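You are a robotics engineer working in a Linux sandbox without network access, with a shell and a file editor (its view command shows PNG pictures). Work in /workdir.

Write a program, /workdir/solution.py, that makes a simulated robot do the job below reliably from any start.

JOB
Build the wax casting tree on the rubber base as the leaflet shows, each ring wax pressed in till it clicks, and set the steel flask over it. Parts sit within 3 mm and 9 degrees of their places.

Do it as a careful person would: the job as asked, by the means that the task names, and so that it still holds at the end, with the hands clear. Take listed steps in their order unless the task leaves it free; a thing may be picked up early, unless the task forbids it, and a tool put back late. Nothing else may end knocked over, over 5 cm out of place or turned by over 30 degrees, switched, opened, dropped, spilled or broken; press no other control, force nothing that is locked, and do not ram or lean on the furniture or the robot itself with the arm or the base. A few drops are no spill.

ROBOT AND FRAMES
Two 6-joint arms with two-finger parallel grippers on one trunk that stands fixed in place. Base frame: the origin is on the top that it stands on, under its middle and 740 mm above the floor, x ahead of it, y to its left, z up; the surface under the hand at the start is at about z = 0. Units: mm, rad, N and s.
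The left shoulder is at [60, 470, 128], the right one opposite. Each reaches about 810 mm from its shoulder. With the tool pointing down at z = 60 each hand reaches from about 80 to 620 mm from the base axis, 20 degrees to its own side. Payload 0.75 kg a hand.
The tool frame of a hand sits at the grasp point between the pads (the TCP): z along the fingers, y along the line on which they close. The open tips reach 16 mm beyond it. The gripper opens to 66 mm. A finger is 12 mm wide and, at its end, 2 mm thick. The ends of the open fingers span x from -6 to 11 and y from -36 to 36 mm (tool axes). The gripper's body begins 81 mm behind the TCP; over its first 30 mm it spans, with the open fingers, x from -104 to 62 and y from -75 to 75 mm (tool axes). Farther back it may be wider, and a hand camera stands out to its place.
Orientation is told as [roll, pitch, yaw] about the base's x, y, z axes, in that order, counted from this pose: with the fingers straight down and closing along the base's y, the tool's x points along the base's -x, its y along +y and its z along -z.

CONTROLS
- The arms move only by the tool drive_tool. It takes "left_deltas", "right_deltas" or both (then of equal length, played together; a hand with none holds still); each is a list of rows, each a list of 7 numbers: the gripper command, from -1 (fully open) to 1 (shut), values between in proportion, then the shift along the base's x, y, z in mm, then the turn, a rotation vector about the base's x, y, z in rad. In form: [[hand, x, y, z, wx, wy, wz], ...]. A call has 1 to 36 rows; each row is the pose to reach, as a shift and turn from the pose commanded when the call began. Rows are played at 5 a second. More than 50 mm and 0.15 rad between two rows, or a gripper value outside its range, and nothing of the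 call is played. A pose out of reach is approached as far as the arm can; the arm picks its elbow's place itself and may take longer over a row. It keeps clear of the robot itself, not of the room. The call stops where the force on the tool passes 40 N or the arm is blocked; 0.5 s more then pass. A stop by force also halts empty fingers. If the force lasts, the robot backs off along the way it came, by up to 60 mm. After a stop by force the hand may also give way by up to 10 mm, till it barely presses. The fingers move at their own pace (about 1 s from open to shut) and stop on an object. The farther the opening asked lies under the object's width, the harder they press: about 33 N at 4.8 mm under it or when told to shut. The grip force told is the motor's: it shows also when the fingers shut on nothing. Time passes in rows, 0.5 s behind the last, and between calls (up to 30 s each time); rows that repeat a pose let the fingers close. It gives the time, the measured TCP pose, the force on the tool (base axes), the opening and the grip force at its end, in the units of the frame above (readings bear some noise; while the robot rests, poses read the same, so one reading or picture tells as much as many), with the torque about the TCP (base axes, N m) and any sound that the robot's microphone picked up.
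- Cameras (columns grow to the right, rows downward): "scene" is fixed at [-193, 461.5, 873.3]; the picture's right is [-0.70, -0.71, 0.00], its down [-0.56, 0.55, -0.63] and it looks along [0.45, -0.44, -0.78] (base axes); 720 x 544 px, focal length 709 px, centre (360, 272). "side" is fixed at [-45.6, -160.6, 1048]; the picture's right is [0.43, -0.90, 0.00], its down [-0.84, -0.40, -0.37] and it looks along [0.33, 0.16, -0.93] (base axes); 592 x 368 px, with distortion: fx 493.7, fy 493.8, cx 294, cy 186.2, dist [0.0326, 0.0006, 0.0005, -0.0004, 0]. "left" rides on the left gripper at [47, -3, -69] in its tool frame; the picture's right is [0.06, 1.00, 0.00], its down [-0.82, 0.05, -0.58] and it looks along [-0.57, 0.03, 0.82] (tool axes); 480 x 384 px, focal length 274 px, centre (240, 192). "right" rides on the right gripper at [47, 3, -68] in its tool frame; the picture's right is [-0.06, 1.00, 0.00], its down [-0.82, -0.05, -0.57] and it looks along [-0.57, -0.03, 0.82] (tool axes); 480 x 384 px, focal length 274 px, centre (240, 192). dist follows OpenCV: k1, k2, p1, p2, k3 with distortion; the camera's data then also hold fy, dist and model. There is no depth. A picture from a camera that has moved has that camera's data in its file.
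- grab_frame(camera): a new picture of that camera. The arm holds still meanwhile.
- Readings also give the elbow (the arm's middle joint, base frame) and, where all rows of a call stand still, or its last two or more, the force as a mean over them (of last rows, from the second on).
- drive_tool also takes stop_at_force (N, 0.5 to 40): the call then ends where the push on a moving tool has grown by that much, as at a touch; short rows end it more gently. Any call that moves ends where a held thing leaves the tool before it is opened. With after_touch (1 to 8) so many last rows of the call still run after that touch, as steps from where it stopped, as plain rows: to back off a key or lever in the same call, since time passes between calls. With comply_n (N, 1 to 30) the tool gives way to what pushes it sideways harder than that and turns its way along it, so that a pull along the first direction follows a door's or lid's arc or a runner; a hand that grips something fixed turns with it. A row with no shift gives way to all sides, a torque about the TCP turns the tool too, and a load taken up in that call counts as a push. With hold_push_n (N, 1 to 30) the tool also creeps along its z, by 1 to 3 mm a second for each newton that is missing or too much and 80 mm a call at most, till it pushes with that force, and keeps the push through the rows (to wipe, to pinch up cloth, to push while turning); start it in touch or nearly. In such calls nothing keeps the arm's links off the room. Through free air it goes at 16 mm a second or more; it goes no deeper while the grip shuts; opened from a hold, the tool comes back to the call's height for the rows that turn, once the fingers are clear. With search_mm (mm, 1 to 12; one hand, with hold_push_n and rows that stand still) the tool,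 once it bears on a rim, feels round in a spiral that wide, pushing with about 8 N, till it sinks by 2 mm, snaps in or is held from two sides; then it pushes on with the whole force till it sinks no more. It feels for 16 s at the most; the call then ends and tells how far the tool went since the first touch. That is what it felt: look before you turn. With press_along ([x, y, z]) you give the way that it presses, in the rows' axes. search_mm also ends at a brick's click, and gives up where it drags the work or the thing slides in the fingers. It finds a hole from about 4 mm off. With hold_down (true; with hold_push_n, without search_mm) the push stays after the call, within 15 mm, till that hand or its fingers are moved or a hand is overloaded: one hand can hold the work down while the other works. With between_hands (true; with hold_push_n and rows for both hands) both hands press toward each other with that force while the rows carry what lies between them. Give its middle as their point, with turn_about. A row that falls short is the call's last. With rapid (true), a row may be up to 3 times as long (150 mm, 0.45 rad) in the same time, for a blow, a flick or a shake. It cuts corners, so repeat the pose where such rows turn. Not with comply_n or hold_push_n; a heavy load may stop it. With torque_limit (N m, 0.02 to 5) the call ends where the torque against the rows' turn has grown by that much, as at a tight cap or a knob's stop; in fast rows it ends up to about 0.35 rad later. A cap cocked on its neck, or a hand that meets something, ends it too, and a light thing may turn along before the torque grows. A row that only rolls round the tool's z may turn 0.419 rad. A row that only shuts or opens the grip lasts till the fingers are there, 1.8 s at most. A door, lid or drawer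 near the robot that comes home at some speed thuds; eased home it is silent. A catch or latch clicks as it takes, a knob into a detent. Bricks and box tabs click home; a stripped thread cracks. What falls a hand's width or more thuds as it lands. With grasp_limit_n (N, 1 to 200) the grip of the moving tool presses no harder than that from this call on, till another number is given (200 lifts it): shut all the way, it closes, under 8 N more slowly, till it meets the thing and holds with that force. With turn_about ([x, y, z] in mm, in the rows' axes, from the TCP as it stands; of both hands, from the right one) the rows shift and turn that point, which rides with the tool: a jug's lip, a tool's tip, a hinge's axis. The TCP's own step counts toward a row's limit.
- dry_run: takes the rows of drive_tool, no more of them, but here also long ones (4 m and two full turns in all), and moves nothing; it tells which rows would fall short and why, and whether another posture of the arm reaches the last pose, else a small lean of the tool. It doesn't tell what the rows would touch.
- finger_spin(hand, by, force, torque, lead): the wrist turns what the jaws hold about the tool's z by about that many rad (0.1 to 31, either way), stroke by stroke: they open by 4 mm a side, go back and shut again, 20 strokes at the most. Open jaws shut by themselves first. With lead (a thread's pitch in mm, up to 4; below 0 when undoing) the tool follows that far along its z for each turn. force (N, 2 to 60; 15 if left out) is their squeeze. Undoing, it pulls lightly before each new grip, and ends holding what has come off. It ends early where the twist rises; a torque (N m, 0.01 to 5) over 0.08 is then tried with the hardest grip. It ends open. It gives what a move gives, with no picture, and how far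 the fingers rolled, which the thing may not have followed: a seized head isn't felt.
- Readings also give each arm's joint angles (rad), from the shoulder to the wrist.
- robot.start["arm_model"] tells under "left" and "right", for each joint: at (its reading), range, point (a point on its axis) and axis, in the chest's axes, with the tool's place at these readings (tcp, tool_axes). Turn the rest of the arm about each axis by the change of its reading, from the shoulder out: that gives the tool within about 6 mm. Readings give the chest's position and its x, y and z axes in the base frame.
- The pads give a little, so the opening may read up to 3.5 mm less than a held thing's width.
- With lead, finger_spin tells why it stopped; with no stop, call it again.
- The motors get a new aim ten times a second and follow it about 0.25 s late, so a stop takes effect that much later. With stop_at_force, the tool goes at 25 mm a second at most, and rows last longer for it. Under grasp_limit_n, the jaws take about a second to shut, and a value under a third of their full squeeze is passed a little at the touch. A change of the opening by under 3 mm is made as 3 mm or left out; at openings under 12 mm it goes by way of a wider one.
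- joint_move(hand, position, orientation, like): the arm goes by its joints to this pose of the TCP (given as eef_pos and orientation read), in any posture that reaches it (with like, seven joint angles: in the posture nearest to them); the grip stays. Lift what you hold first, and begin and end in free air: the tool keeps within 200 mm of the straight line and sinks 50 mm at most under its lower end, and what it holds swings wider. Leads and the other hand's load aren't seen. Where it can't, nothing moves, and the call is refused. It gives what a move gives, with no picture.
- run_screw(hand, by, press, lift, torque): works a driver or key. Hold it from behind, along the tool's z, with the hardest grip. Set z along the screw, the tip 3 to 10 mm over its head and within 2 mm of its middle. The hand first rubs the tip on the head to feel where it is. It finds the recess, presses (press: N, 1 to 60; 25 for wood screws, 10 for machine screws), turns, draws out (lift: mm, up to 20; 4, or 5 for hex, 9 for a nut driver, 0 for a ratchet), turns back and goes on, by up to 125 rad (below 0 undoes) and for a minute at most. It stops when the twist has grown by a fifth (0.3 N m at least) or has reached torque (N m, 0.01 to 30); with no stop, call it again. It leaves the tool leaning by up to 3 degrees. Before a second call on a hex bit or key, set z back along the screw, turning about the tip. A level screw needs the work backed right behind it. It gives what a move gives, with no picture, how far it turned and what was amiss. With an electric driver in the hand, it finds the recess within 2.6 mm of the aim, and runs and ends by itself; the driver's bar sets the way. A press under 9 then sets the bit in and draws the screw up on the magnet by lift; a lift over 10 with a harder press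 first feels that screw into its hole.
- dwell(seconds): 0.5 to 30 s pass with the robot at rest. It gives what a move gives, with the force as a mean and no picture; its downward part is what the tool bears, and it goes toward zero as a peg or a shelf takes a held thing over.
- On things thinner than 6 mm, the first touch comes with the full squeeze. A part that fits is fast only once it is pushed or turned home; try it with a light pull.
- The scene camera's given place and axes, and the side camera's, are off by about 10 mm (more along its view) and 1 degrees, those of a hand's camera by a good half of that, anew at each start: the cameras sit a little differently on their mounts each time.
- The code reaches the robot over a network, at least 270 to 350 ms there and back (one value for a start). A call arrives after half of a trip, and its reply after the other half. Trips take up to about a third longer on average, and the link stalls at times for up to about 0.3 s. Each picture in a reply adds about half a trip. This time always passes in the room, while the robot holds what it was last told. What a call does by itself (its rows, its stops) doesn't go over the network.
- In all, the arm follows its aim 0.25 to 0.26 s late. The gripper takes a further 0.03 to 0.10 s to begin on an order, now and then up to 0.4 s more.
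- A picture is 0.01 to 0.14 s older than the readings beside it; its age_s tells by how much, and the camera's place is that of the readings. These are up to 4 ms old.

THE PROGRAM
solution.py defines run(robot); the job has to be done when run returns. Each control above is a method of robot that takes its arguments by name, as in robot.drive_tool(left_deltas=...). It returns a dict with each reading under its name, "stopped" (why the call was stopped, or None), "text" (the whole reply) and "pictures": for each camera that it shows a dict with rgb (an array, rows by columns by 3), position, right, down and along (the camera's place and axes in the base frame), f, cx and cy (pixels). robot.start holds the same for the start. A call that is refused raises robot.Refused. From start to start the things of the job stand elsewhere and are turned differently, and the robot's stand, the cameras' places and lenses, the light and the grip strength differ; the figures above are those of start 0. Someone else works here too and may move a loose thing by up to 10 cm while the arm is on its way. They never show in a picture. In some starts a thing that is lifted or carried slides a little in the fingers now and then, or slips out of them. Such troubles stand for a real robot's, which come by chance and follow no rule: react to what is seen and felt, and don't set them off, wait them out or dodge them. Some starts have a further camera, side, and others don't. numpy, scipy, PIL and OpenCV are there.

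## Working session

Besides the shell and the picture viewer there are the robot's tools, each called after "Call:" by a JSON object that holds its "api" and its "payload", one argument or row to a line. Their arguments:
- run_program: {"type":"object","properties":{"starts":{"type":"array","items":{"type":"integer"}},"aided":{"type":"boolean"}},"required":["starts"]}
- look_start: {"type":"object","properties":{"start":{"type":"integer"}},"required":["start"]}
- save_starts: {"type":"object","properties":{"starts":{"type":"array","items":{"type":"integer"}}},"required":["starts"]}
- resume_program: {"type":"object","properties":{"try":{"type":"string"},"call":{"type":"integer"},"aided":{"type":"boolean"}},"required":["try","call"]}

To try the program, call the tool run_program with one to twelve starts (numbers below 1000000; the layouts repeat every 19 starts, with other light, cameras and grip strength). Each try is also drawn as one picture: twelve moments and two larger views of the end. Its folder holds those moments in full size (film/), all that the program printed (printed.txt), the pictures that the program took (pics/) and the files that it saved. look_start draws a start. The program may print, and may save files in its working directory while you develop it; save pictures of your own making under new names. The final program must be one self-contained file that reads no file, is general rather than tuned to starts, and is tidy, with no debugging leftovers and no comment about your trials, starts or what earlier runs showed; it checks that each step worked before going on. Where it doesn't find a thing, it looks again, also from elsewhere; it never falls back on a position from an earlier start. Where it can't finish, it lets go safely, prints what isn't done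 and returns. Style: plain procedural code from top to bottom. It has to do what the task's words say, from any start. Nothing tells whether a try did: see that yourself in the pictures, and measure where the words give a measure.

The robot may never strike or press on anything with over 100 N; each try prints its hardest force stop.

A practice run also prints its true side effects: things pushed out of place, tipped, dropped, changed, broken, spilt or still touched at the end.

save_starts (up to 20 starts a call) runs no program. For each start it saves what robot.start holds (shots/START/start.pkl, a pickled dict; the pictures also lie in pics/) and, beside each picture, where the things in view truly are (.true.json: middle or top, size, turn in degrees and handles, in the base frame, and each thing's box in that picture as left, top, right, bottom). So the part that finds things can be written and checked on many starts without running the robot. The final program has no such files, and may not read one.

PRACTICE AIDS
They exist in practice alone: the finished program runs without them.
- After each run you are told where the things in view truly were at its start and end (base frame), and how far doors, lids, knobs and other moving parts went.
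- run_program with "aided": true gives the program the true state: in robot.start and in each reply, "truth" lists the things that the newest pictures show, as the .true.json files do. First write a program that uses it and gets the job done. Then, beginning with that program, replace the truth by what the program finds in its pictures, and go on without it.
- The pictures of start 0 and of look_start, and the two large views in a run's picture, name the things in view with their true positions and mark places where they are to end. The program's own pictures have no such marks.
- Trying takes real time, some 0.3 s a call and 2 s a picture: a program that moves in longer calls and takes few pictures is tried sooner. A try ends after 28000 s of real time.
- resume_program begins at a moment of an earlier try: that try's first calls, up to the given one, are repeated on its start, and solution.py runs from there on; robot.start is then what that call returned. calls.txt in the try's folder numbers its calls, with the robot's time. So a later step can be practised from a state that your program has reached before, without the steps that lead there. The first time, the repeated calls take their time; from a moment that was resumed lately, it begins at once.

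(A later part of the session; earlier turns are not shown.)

```bash
cd /workdir && wc -l src/* && cat build.py
```

```text
     8 src/blue.py
    53 src/dev.py
    24 src/e1.py
    26 src/e2.py
     3 src/full.py
   254 src/p1.py
   243 src/p2.py
   167 src/p3.py
   234 src/p4.py
   137 src/p5.py
   194 src/p6.py
   322 src/p7.py
   441 src/p8.py
    13 src/resume.py
    12 src/surv.py
  2131 total
import sys,glob
s=''.join(open(f).read() for f in sorted(glob.glob('/workdir/src/p*.py'))).rstrip()+'\n'
open('/workdir/sol.py','w').write(s)
for extra in sys.argv[1:]: s+='\n\n'+open(f'/workdir/src/{extra}.py').read()
open('/workdir/solution.py','w').write(s)
```

```bash
cd /workdir && cat src/p8*
```

```text
# ---------------------------------------------------------------- handling

# Sideways offsets at which a tight fit is tried, one after another.
PROBES = np.r_[0 * circle(2), .6 * circle(5)[[0, 2, 4, 1, 3]], 0 * circle(1), 1.1 * circle(7)][:, :2]


def lift(arm, height, step=6.):
    steer(arm, shift(z=height) @ arm.T, step, free=False)


def room_for_fingers(pic, way):
    """Updates what lies close to a loose thing from a picture; tells whether the grasp still has room."""
    spot = way.thing.T[:2, 3]
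    for thing in all_but(way.thing):
        if thing.colour and thing.owner is None and norm(cloud_of([thing])[:, :2] - spot).min() < 45:
            refit(pic, thing, 6)
    return clearance(way.arm, way.thing.T @ way.grasp.T, way.opening, surroundings(spot, way.thing))[0] > -2


def take_hold(way):
    """Lowers the fingers around a thing, correcting by sight on the way, and closes them."""
    def hand(distance):
        return shift(*distance * way.exit) @ place(thing) @ grasp.T

    arm, thing, grasp = way.arm, way.thing, way.grasp
    top = ((cloud_of([thing]) - hand(0)[:3, 3]) @ way.exit).max()
    set_opening(arm, way.opening)
    visit(arm, hand(top + 32))
    for distance, slide, tolerance in ((top + 11, 25, 2), (4, 0, 1.2), (0, 0, .9)):
        pic = watch(arm, thing, slide)
        if thing.owner is None and not room_for_fingers(pic, way):
            raise Trouble(f'the fingers have no room around the {title(thing)}')
        settle_at(arm, hand(distance), tolerance, free=distance > 0)
    frail = thing.kind in RINGS + ('spacer',)  # thin wax cracks in a firm or hasty grip
    for _ in range(4):
        set_opening(arm, 0, grasp_limit_n=7 if frail else 200)
        if arm.opening < grasp.width + 1:
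            break
        lift(arm, .7)
    log('gripped', thing.kind, arm.opening, arm.reply[arm.name + '_finger_force'], diff(inv(arm.T) @ hand(0), np.eye(4)) * DEG)
    if not -2.5 < arm.opening - grasp.width < 1.5:
        raise Trouble(f'the fingers did not close on the {title(thing)}')
    if frail:
        set_opening(arm, 0, grasp_limit_n=12)
    thing.width = arm.opening


def pick_up(way):
    arm, thing = way.arm, way.thing
    take_hold(way)
    offset = diff(inv(arm.T) @ thing.T @ way.grasp.T, np.eye(4)) * [1, 0, 1, 0, 1, 0]  # the fingers centre the rest
    thing.T = thing.gripped = nudge(np.eye(4), offset) @ inv(way.grasp.T)
    thing.owner, thing.rest = arm, None
    steer(arm, shift(*32 * way.exit / way.exit[2]) @ arm.T, free=False)
    watch(arm)


def let_go(arm, thing, owner):
    """Opens the fingers as far as there is room and draws them straight up, clear of what they held."""
    points, width = surroundings(arm.T[:2, 3], thing), max(arm.opening, thing.width)
    gap = max((10, 7.5, 5), key=lambda g: min(g / 2, clearance(arm, arm.T, width + g, points)[0] + 1.5))
    set_opening(arm, width + gap)
    put(thing, place(thing), owner)
    lift(arm, cloud_of(tree() if owner else [thing])[:, 2].max() + 18 - arm.T[2, 3], 4)


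def set_down(arm, thing, T):
    """Lowers a held thing to the table in about this pose, and lets go."""
    visit(arm, shift(z=30) @ T @ inv(thing.T))
    refit_held(look(arm), thing)
    settle_at(arm, shift(z=4) @ T @ inv(thing.T), 1.5)
    steer(arm, shift(z=-1) @ T @ inv(thing.T), 3, free=False)
    let_go(arm, thing, None)
    thing.T = T
    come_to_rest(thing)
    if not thing.rest:
        search(thing)


def get_rid_of(arm, thing):
    """Sets a held thing down on a free spot, as near to a good resting pose as the hand can turn it."""
    for spot in free_spots(thing, arm.T)[::3]:
        points, found = surroundings(spot, thing), []
        for grasp in fan(shift(), ROUND, np.linspace(-1.1, 1.1, 23), 0):
            T = grasp.T @ thing.T
            body = apply(T, thing.shape.cloud)
            T = shift(*spot - body.mean(0)[:2], -min(body[:, 2].min(), -4)) @ T
            tilt = min(norm(T[2, :3] - lie[2, :3]) for _, lie in good_rests(thing.kind))
            found.append((pose_cost(arm, T @ inv(thing.T), arm.opening + 12, points, 35, .8) + 50 * tilt, tilt, T))
        cost, _, T = min(found, key=first)
        if cost < 20 + 50 * min(tilt for _, tilt, _ in found):
            return set_down(arm, thing, T)
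    raise Trouble(f'there is no room to set the {title(thing)} down')


def home(parent, seat):
    """Where a part belongs. Rings follow their runner's hub, but not the slack in its turn."""
    if parent.kind == 'runner':
        return pose(world.base.T[:3, :3], place(parent)[:3, 3]) @ seat
    return world.base.T @ (seat if parent is world.base else parent.seat @ seat)


def mouth(kind, parent, seat):
    """The thing that a part goes into or over, and the part's pose when it just begins to."""
    if kind in ('runner', 'spacer'):
        rod = next(t for t in tree() if t.kind == 'rod')
        return rod, upright(place(rod) @ shift(z=76))
    entry = place(parent) @ seat @ shift(z=dict(rod=16, flask=10.5).get(kind, STEM_TIP - COLLAR))
    return parent, pose(upright(world.base.T @ seat)[:3, :3], entry[:3, 3])


def stops(kind):
    """The heights above the mouth at which the hand stops to look."""
    return (118, 102, 80, 40, 12) if kind == 'flask' else (26, 12)


def fit_seat(arm, thing, parent, seat, rise=0.):
    """The seat for a held part; for a ring, turned as far as the hand needs room, as it can be set square later.

    Before the approach, which begins higher by rise, the part's pose comes to count from the like side that suits best.
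    """
    points = surroundings(world.base.T[:2, 3], thing)
    swivels = [0] if thing.kind not in RINGS else np.linspace(-PI / 2, PI / 2, 81) if rise else np.linspace(-.2, .2, 11)
    for slack in (0, .7):
        cost, S, swivel = min(((25 * min(abs(a), .25) + pose_cost(
            arm, home(parent, seat) @ turn(z=a) @ inv(thing.T @ S), arm.opening, points, rise, slack), S, a)
            for S in SYMMETRIES[thing.kind][:None if rise else 1] for a in swivels), key=first)
        if cost < np.inf:
            thing.T, thing.gripped = thing.T @ S, thing.gripped @ S
            if slack or swivel: log('SEAT', f'{slack} {cost:.0f} {swivel:.2f}')
            return seat @ turn(z=swivel)
    raise Trouble(f'the {title(thing)} cannot be mounted the way that it is held')


def peek(pic, guide, over):
    """Looks at what a part goes into, from the nearest pose at which the fingers and their load leave it in sight."""
    def merit(hand):
        eye = Record(**{**vars(pic), 'T': hand @ arm.camera})
        shown = sample(clear, project(eye, marks)[None], cv2.INTER_NEAREST).mean()
        return min(shown, enough) - .002 * norm(hand[:3, 3] - over[:3, 3])

    arm, clear, points = pic.arm, free_sight(pic), obstacles(pic.arm)
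    kind, near = load(arm)[0].kind, cKDTree(points)
    if guide.kind == 'rod':
        marks, enough = apply(place(guide), (5.5 if kind in RINGS else 7) * circle(12) + 76 * UP), 1
    elif kind == 'rod':
        marks, enough = apply(guide.T, 8 * circle(12) + 22 * UP), 1
    else:
        marks, enough = cloud_of([guide]), .35 * (kind in RINGS)
    views = [shift(x, y, z) @ over for x, y in grid(-27, 27, -27, 27, 1.5) for z in (0, 18)]
    view = next(T for T in sorted(views, key=merit, reverse=True)
                if apart(T, over) < 1 or route_room(arm, [T], points, near)[0] > 3)
    settle_at(arm, view, 2.5)
    pic = watch(arm, guide, 12)
    if kind == 'rod':
        find_hole(pic)
    log('PEEK', diff(view, over)[:3])
    if apart(view, over) > 3:
        steer(arm, shift(z=-4) @ over)


def sink(arm, goal):
    """Lowers the hand gently; tells whether it got as deep as the goal."""
    for _ in range(2):
        steer(arm, goal, 2.2, free=False)
        if arm.T[2, 3] < goal[2, 3] + 1.3:
            return True
    return False


def insert(arm, thing, parent, seat):
    """Lines a held part up over its place, feels it in with light touches, lets it down and lets go."""
    def entry():
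        return mouth(thing.kind, parent, seat)[1]

    def hand(height, probe=(0, 0)):
        return shift(*probe, height) @ entry() @ inv(thing.T)

    guide, heights = mouth(thing.kind, parent, seat)[0], stops(thing.kind)
    seat = fit_seat(arm, thing, parent, seat, entry()[2, 3] + heights[0] - home(parent, seat)[2, 3])
    visit(arm, hand(heights[0] + 4))
    pic = watch(arm, world.base if guide.kind == 'rod' else guide, 25)
    for height in heights[1:-1]:
        settle_at(arm, hand(height), 1.5)
        watch(arm, guide)
    for probe in PROBES * (1.4 if thing.kind in RINGS else 1):
        seat = fit_seat(arm, thing, parent, seat)
        peek(pic, guide, hand(heights[-1]))
        seat = fit_seat(arm, thing, parent, seat)
        settle_at(arm, hand(3.5, probe), .7, 4)
        if sink(arm, hand(-3.5, probe)):
            sink(arm, hand(-6.3, probe))
        pic = watch(arm, None if guide.kind == 'rod' else guide)
        offset = diff(place(thing), entry())
        log('PECK', thing.kind, offset * DEG, arm.force)
        if offset[2] < -4.7 and norm(offset[:2]) < 2.7 and norm(offset[3:5]) < .12:
            break
        lift(arm, 10)
    else:
        raise Trouble(f'the {title(thing)} does not go in')
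    for _ in range(6):
        height = place(thing)[2, 3] - home(parent, seat)[2, 3]
        if height < (3 if thing.kind in RINGS else 1):
            break
        steer(arm, shift(z=max(height - 20, -2)) @ home(parent, seat) @ inv(thing.T), 3, free=False)
        log('SLIDE', thing.kind, diff(place(thing), home(parent, seat)) * DEG, arm.force)
    thing.seat = shift(*seat[:3, 3])
    let_go(arm, thing, parent)
    thing.T = thing.seat @ turn(z=yaw_of(thing.T))
    watch(arm, thing, 12)


def straighten(ring):
    """Takes a mounted ring from above and sets it, with what it is fixed to, square with the base."""
    goal, points, found = home(ring.owner, ring.seat), surroundings(place(ring)[:2, 3], ring), []
    for way in options(ring, [place(ring)], 10, 35, .5):
        for S in SYMMETRIES[ring.kind]:
            twist = diff(goal @ S, place(ring))
            hands = [nudge(place(ring), twist * share) @ way.grasp.T for share in (0, .5, 1)]
            if abs(twist[5]) < 2.1 and np.ptp([joints_for(way.arm, hand) for hand in hands], axis=0).max() < 2.4:
                costs = [pose_cost(way.arm, hand, way.opening - 5, points, 35, .5) for hand in hands]
                found.append((way.cost + max(costs) + abs(twist[5]), way, S))
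    cost, way, S = min(found, key=first, default=(np.inf, None, None))
    if cost == np.inf:
        raise Trouble(f'neither arm can straighten the {title(ring)}')
    take_hold(way)
    ring.T, height = ring.T @ S, way.arm.T[2, 3] - .5
    for _ in range(3):
        watch(way.arm, ring)
        error = diff(home(ring.owner, ring.seat), place(ring)) * [1, 1, 0, 0, 0, 1]
        log('STRAIGHTEN', error * DEG)
        if norm(error * [1, 1, 0, 0, 0, 30]) < 1:
            break
        grip, error[2] = inv(place(ring)) @ way.arm.T, height - way.arm.T[2, 3]
        steer(way.arm, nudge(place(ring), error) @ grip, 2, free=False)
        ring.T = ring.seat @ turn(z=yaw_of(inv(place(ring.owner)) @ way.arm.T @ inv(grip)))
    let_go(way.arm, ring, ring.owner)


def askew(ring):
    error = diff(place(ring), home(ring.owner, ring.seat))
    log('ASKEW?', ring.kind, error * DEG, np.degrees(yaw_of(ring.T)))
    return norm(error[:2]) > 1.8 or not ring.clicked and abs(ring.T[1, 0]) > .06


def hover_over(rings):
    """Brings a fingertip over each of two opposite rings, or both over one; gives the arm and its pose on the tops."""
    x, y = rings[0].seat[:2, 3]
    opening, yaws = (2 * BRANCH - 1.5, np.arctan2(y, x) + ROUND[3::6]) if len(rings) > 1 else (3, ROUND[::3])
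    top = shift(*np.mean([apply(place(r), r.shape.cloud.max(0) * UP) for r in rings], 0)) @ turn(z=yaw_of(world.base.T))
    points = surroundings(top[:2, 3], *rings)
    cost, arm, G = min(((pose_cost(arm, top @ G, opening, points, 45) + .003 * apart(arm.T, top), arm, G)
                        for arm in world.arms for yaw in yaws for tilt in TILTS
                        for G in [turn(z=yaw) @ turn(y=tilt) @ DOWN @ shift(x=4.9 * np.sign(tilt))]),
                       key=lambda way: way[0])
    if cost == np.inf:
        raise Trouble('neither arm can press the rings in')
    visit(arm, shift(z=max(100 - top[2, 3], 25)) @ top @ G)
    set_opening(arm, opening)
    return arm, G


def ring_tops(arm, rings, slide=0):
    """Looks at the rings; gives the pose midway between their tops."""
    pic = watch(arm, rings[0], slide)
    if not refit(pic, rings[-1]):
        watch(arm, rings[-1], slide)
    tops = [apply(place(ring), ring.shape.cloud.max(0) * UP) for ring in rings]
    return shift(*np.mean(tops, 0)) @ turn(z=yaw_of(place(rings[0].owner)))


def press(rings):
    """Presses rings in till they click. Opposite rings are pressed together, as one alone would tip the runner."""
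    if all(ring.clicked for ring in rings):
        return
    for attempt in range(4):
        arm, G = hover_over(rings)
        top = ring_tops(arm, rings, 25)
        crooked = [ring for ring in rings if askew(ring)]
        if not crooked or attempt == 3:
            break
        straighten(crooked[0])
    steer(arm, shift(z=9) @ top @ G)
    top = ring_tops(arm, rings)
    settle_at(arm, shift(z=3.5) @ top @ G, .8, 4)
    goal = world.clicks + sum(not ring.clicked for ring in rings)
    steer(arm, shift(z=-2) @ top @ G, 2.5, free=False)
    touch, q = arm.T, joints(arm, arm.aim)
    for step in range(20):
        force = arm.force[2]
        log('PRESS', diff(arm.T, top @ G) * DEG, arm.force, arm.reply.get('heard'))
        if world.clicks >= goal or force > 12 + 10 * len(rings):
            break
        drift = diff(touch, arm.T) * [1, 1, 0, 1, 1, 1]
        q = q + .4 * (joints_for(arm, nudge(arm.T, drift)) - joints_for(arm, arm.T))
        q = q - jacobian(arm, q, arm.T[:3, 3])[2] * 3 / STIFFNESS
        move(arm, [q] * 3)
    move(arm, [aim_for(arm, shift(z=1) @ arm.T)], 4)
    lift(arm, max(100 - top[2, 3], 25))
    if world.clicks < goal:
        raise Trouble(f'a {title(rings[0])} did not click')
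    for ring in rings:
        ring.clicked = True
    ring_tops(arm, rings, 12)
    if askew(rings[0]):
        straighten(rings[0])


# ---------------------------------------------------------------- the job

def mount(kind, colour, parent, seat):
    """Fetches a part, by way of a spot on the table if need be, and puts it in its seat."""
    if any(t.kind == kind and np.array_equal(t.seat[:, 3], seat[:, 3]) for t in load(parent)):
        return
    for _ in range(6):
        for arm in world.arms:
            for thing in load(arm)[:1]:
                if (thing.kind, thing.colour) == (kind, colour):
                    clicks = world.clicks
                    insert(arm, thing, parent, seat)
                    thing.clicked = world.clicks > clicks
                    return checkpoint('mounted')
                get_rid_of(arm, thing)
        rise = mouth(kind, parent, seat)[1][2, 3] + stops(kind)[0] - home(parent, seat)[2, 3]
        plan = plan_move(loose(kind, colour), home(parent, seat), rise)
        log('PLAN', kind, plan.arm.name, f'{plan.cost:.0f}', plan.rest, plan.goal is not None and plan.goal[:3, 3], plan.grasp.width, plan.grasp.T[:3, 2], plan.exit)
        pick_up(plan)
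        checkpoint('picked')
        if plan.rest:
            set_down(plan.arm, plan.thing, plan.goal)
        elif plan.goal is None:
            get_rid_of(plan.arm, plan.thing)
    raise Trouble(f'no good grip was found on the {colour} part')


def study_base():
    """Finds how the square hole in the base is turned, and from which side the tree is best built."""
    for arm, view in views_around(apply(world.base.T, 22 * UP), 3):
        visit(arm, view)
        if find_hole(watch(arm, world.base, 25)):
            return choose_front()
    raise Trouble('the hole in the base does not show')


def check_tree():
    """Looks the tree over from three sides: every ring has to show in its seat, and the top has to stand square."""
    unseen = [t for t in tree() if t.kind in RINGS]
    for view in views_around(apply(world.base.T, 70 * UP), 3):
        pic = look_from(*view)
        seen = [t for t in tree() if refit(pic, t, 6)]
        unseen = [t for t in unseen if not any(t is u for u in seen)]
    if unseen:
        mark_astray(*unseen)
        raise Trouble(f'a {title(unseen[0])} does not show in its seat')
    crooked = [ring for ring in load(part('runner', 'yellow')) if askew(ring)]
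    if len(crooked) > 1:
        straighten(crooked[0])


def build_tree():
    """Does those of the leaflet's steps that are not yet done, in their order."""
    base, rod = world.base, part('rod', 'red')
    if not load(base) and not rod.owner:
        study_base()
    mount('rod', 'red', base, shift(z=6))
    for colour, ring_colour, height in (('orange', 'blue', 22), ('yellow', 'green', 68)):
        if colour == 'yellow':
            mount('spacer', 'red', rod, shift(z=28))
        mount('runner', colour, base, shift(z=height))
        runner = part('runner', colour)
        for socket in SOCKETS:
            mount(ring_colour, ring_colour, runner, shift(*socket, 12 + COLLAR))
        for axis in (0, 1):
            press([ring for ring in load(runner) if ring.seat[axis, 3]])
    mount('purple', 'purple', rod, shift(z=76 + COLLAR) @ QUARTERS[1])  # crosswise, the fingers have room
    press([part('purple', 'purple')])
    if part('flask', 'steel').owner is None:
        check_tree()
    mount('flask', 'steel', base, shift(z=6))


def free_hands():
    """Notes what has left the fingers, lets go of what they hold in vain, and draws the hands up."""
    for arm in world.arms:
        for thing in load(arm)[:1]:
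            if arm.opening < max(thing.width - 3, 1.2) or 'left the tool' in str(arm.reply['stopped']):
                put(thing, place(thing), None)
                mark_astray(thing)
        if not load(arm) and arm.grip > .99:
            set_opening(arm, arm.opening + 12)
        if arm.T[2, 3] < 130:
            lift(arm, 30)


def recover():
    """Finds again whatever has gone astray; if nothing has, a held part is set down to be taken anew."""
    free_hands()
    for arm in world.arms:
        if load(arm) and not world.astray:
            get_rid_of(arm, load(arm)[0])
    while world.astray:
        search(world.astray[0])
        del world.astray[0]


def progress():
    return sum(t.clicked + (t.seat is not None) for t in world.things)


def clear_hands():
    for arm in world.arms * 2:
        try:
            free_hands()
            for thing in load(arm)[:1]:
                get_rid_of(arm, thing)
            park(arm)
        except Trouble as trouble:
            print(f'Setback: {trouble}.')


def run(robot):
    world.robot = robot
    world.arms = [new_arm(name, robot.start) for name in ('left', 'right')]
    setbacks = []
    while len(setbacks) < 40 and setbacks.count(progress()) < 8:
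        try:
            if world.base is None:
                survey()
            recover()
            build_tree()
            break
        except (Trouble, ValueError) as trouble:
            print(f'Setback: {trouble}.')
            log('SETBACK', trouble, '' if isinstance(trouble, Trouble) else __import__('traceback').format_exc())
            checkpoint('setback')
            setbacks.append(progress())
    clear_hands()
    seated = [(t.kind, t.colour) for t in (tree() if world.base else []) if t.clicked or t.kind not in RINGS]
    undone = [f'{count - seated.count(key)} {title(new_thing(*key, None))}'
              for key, count in WANTED.items() if seated.count(key) < count]
    print(f'Not done; still to be seated: {", ".join(undone)}.' if undone else 'The tree stands in its flask.')
```

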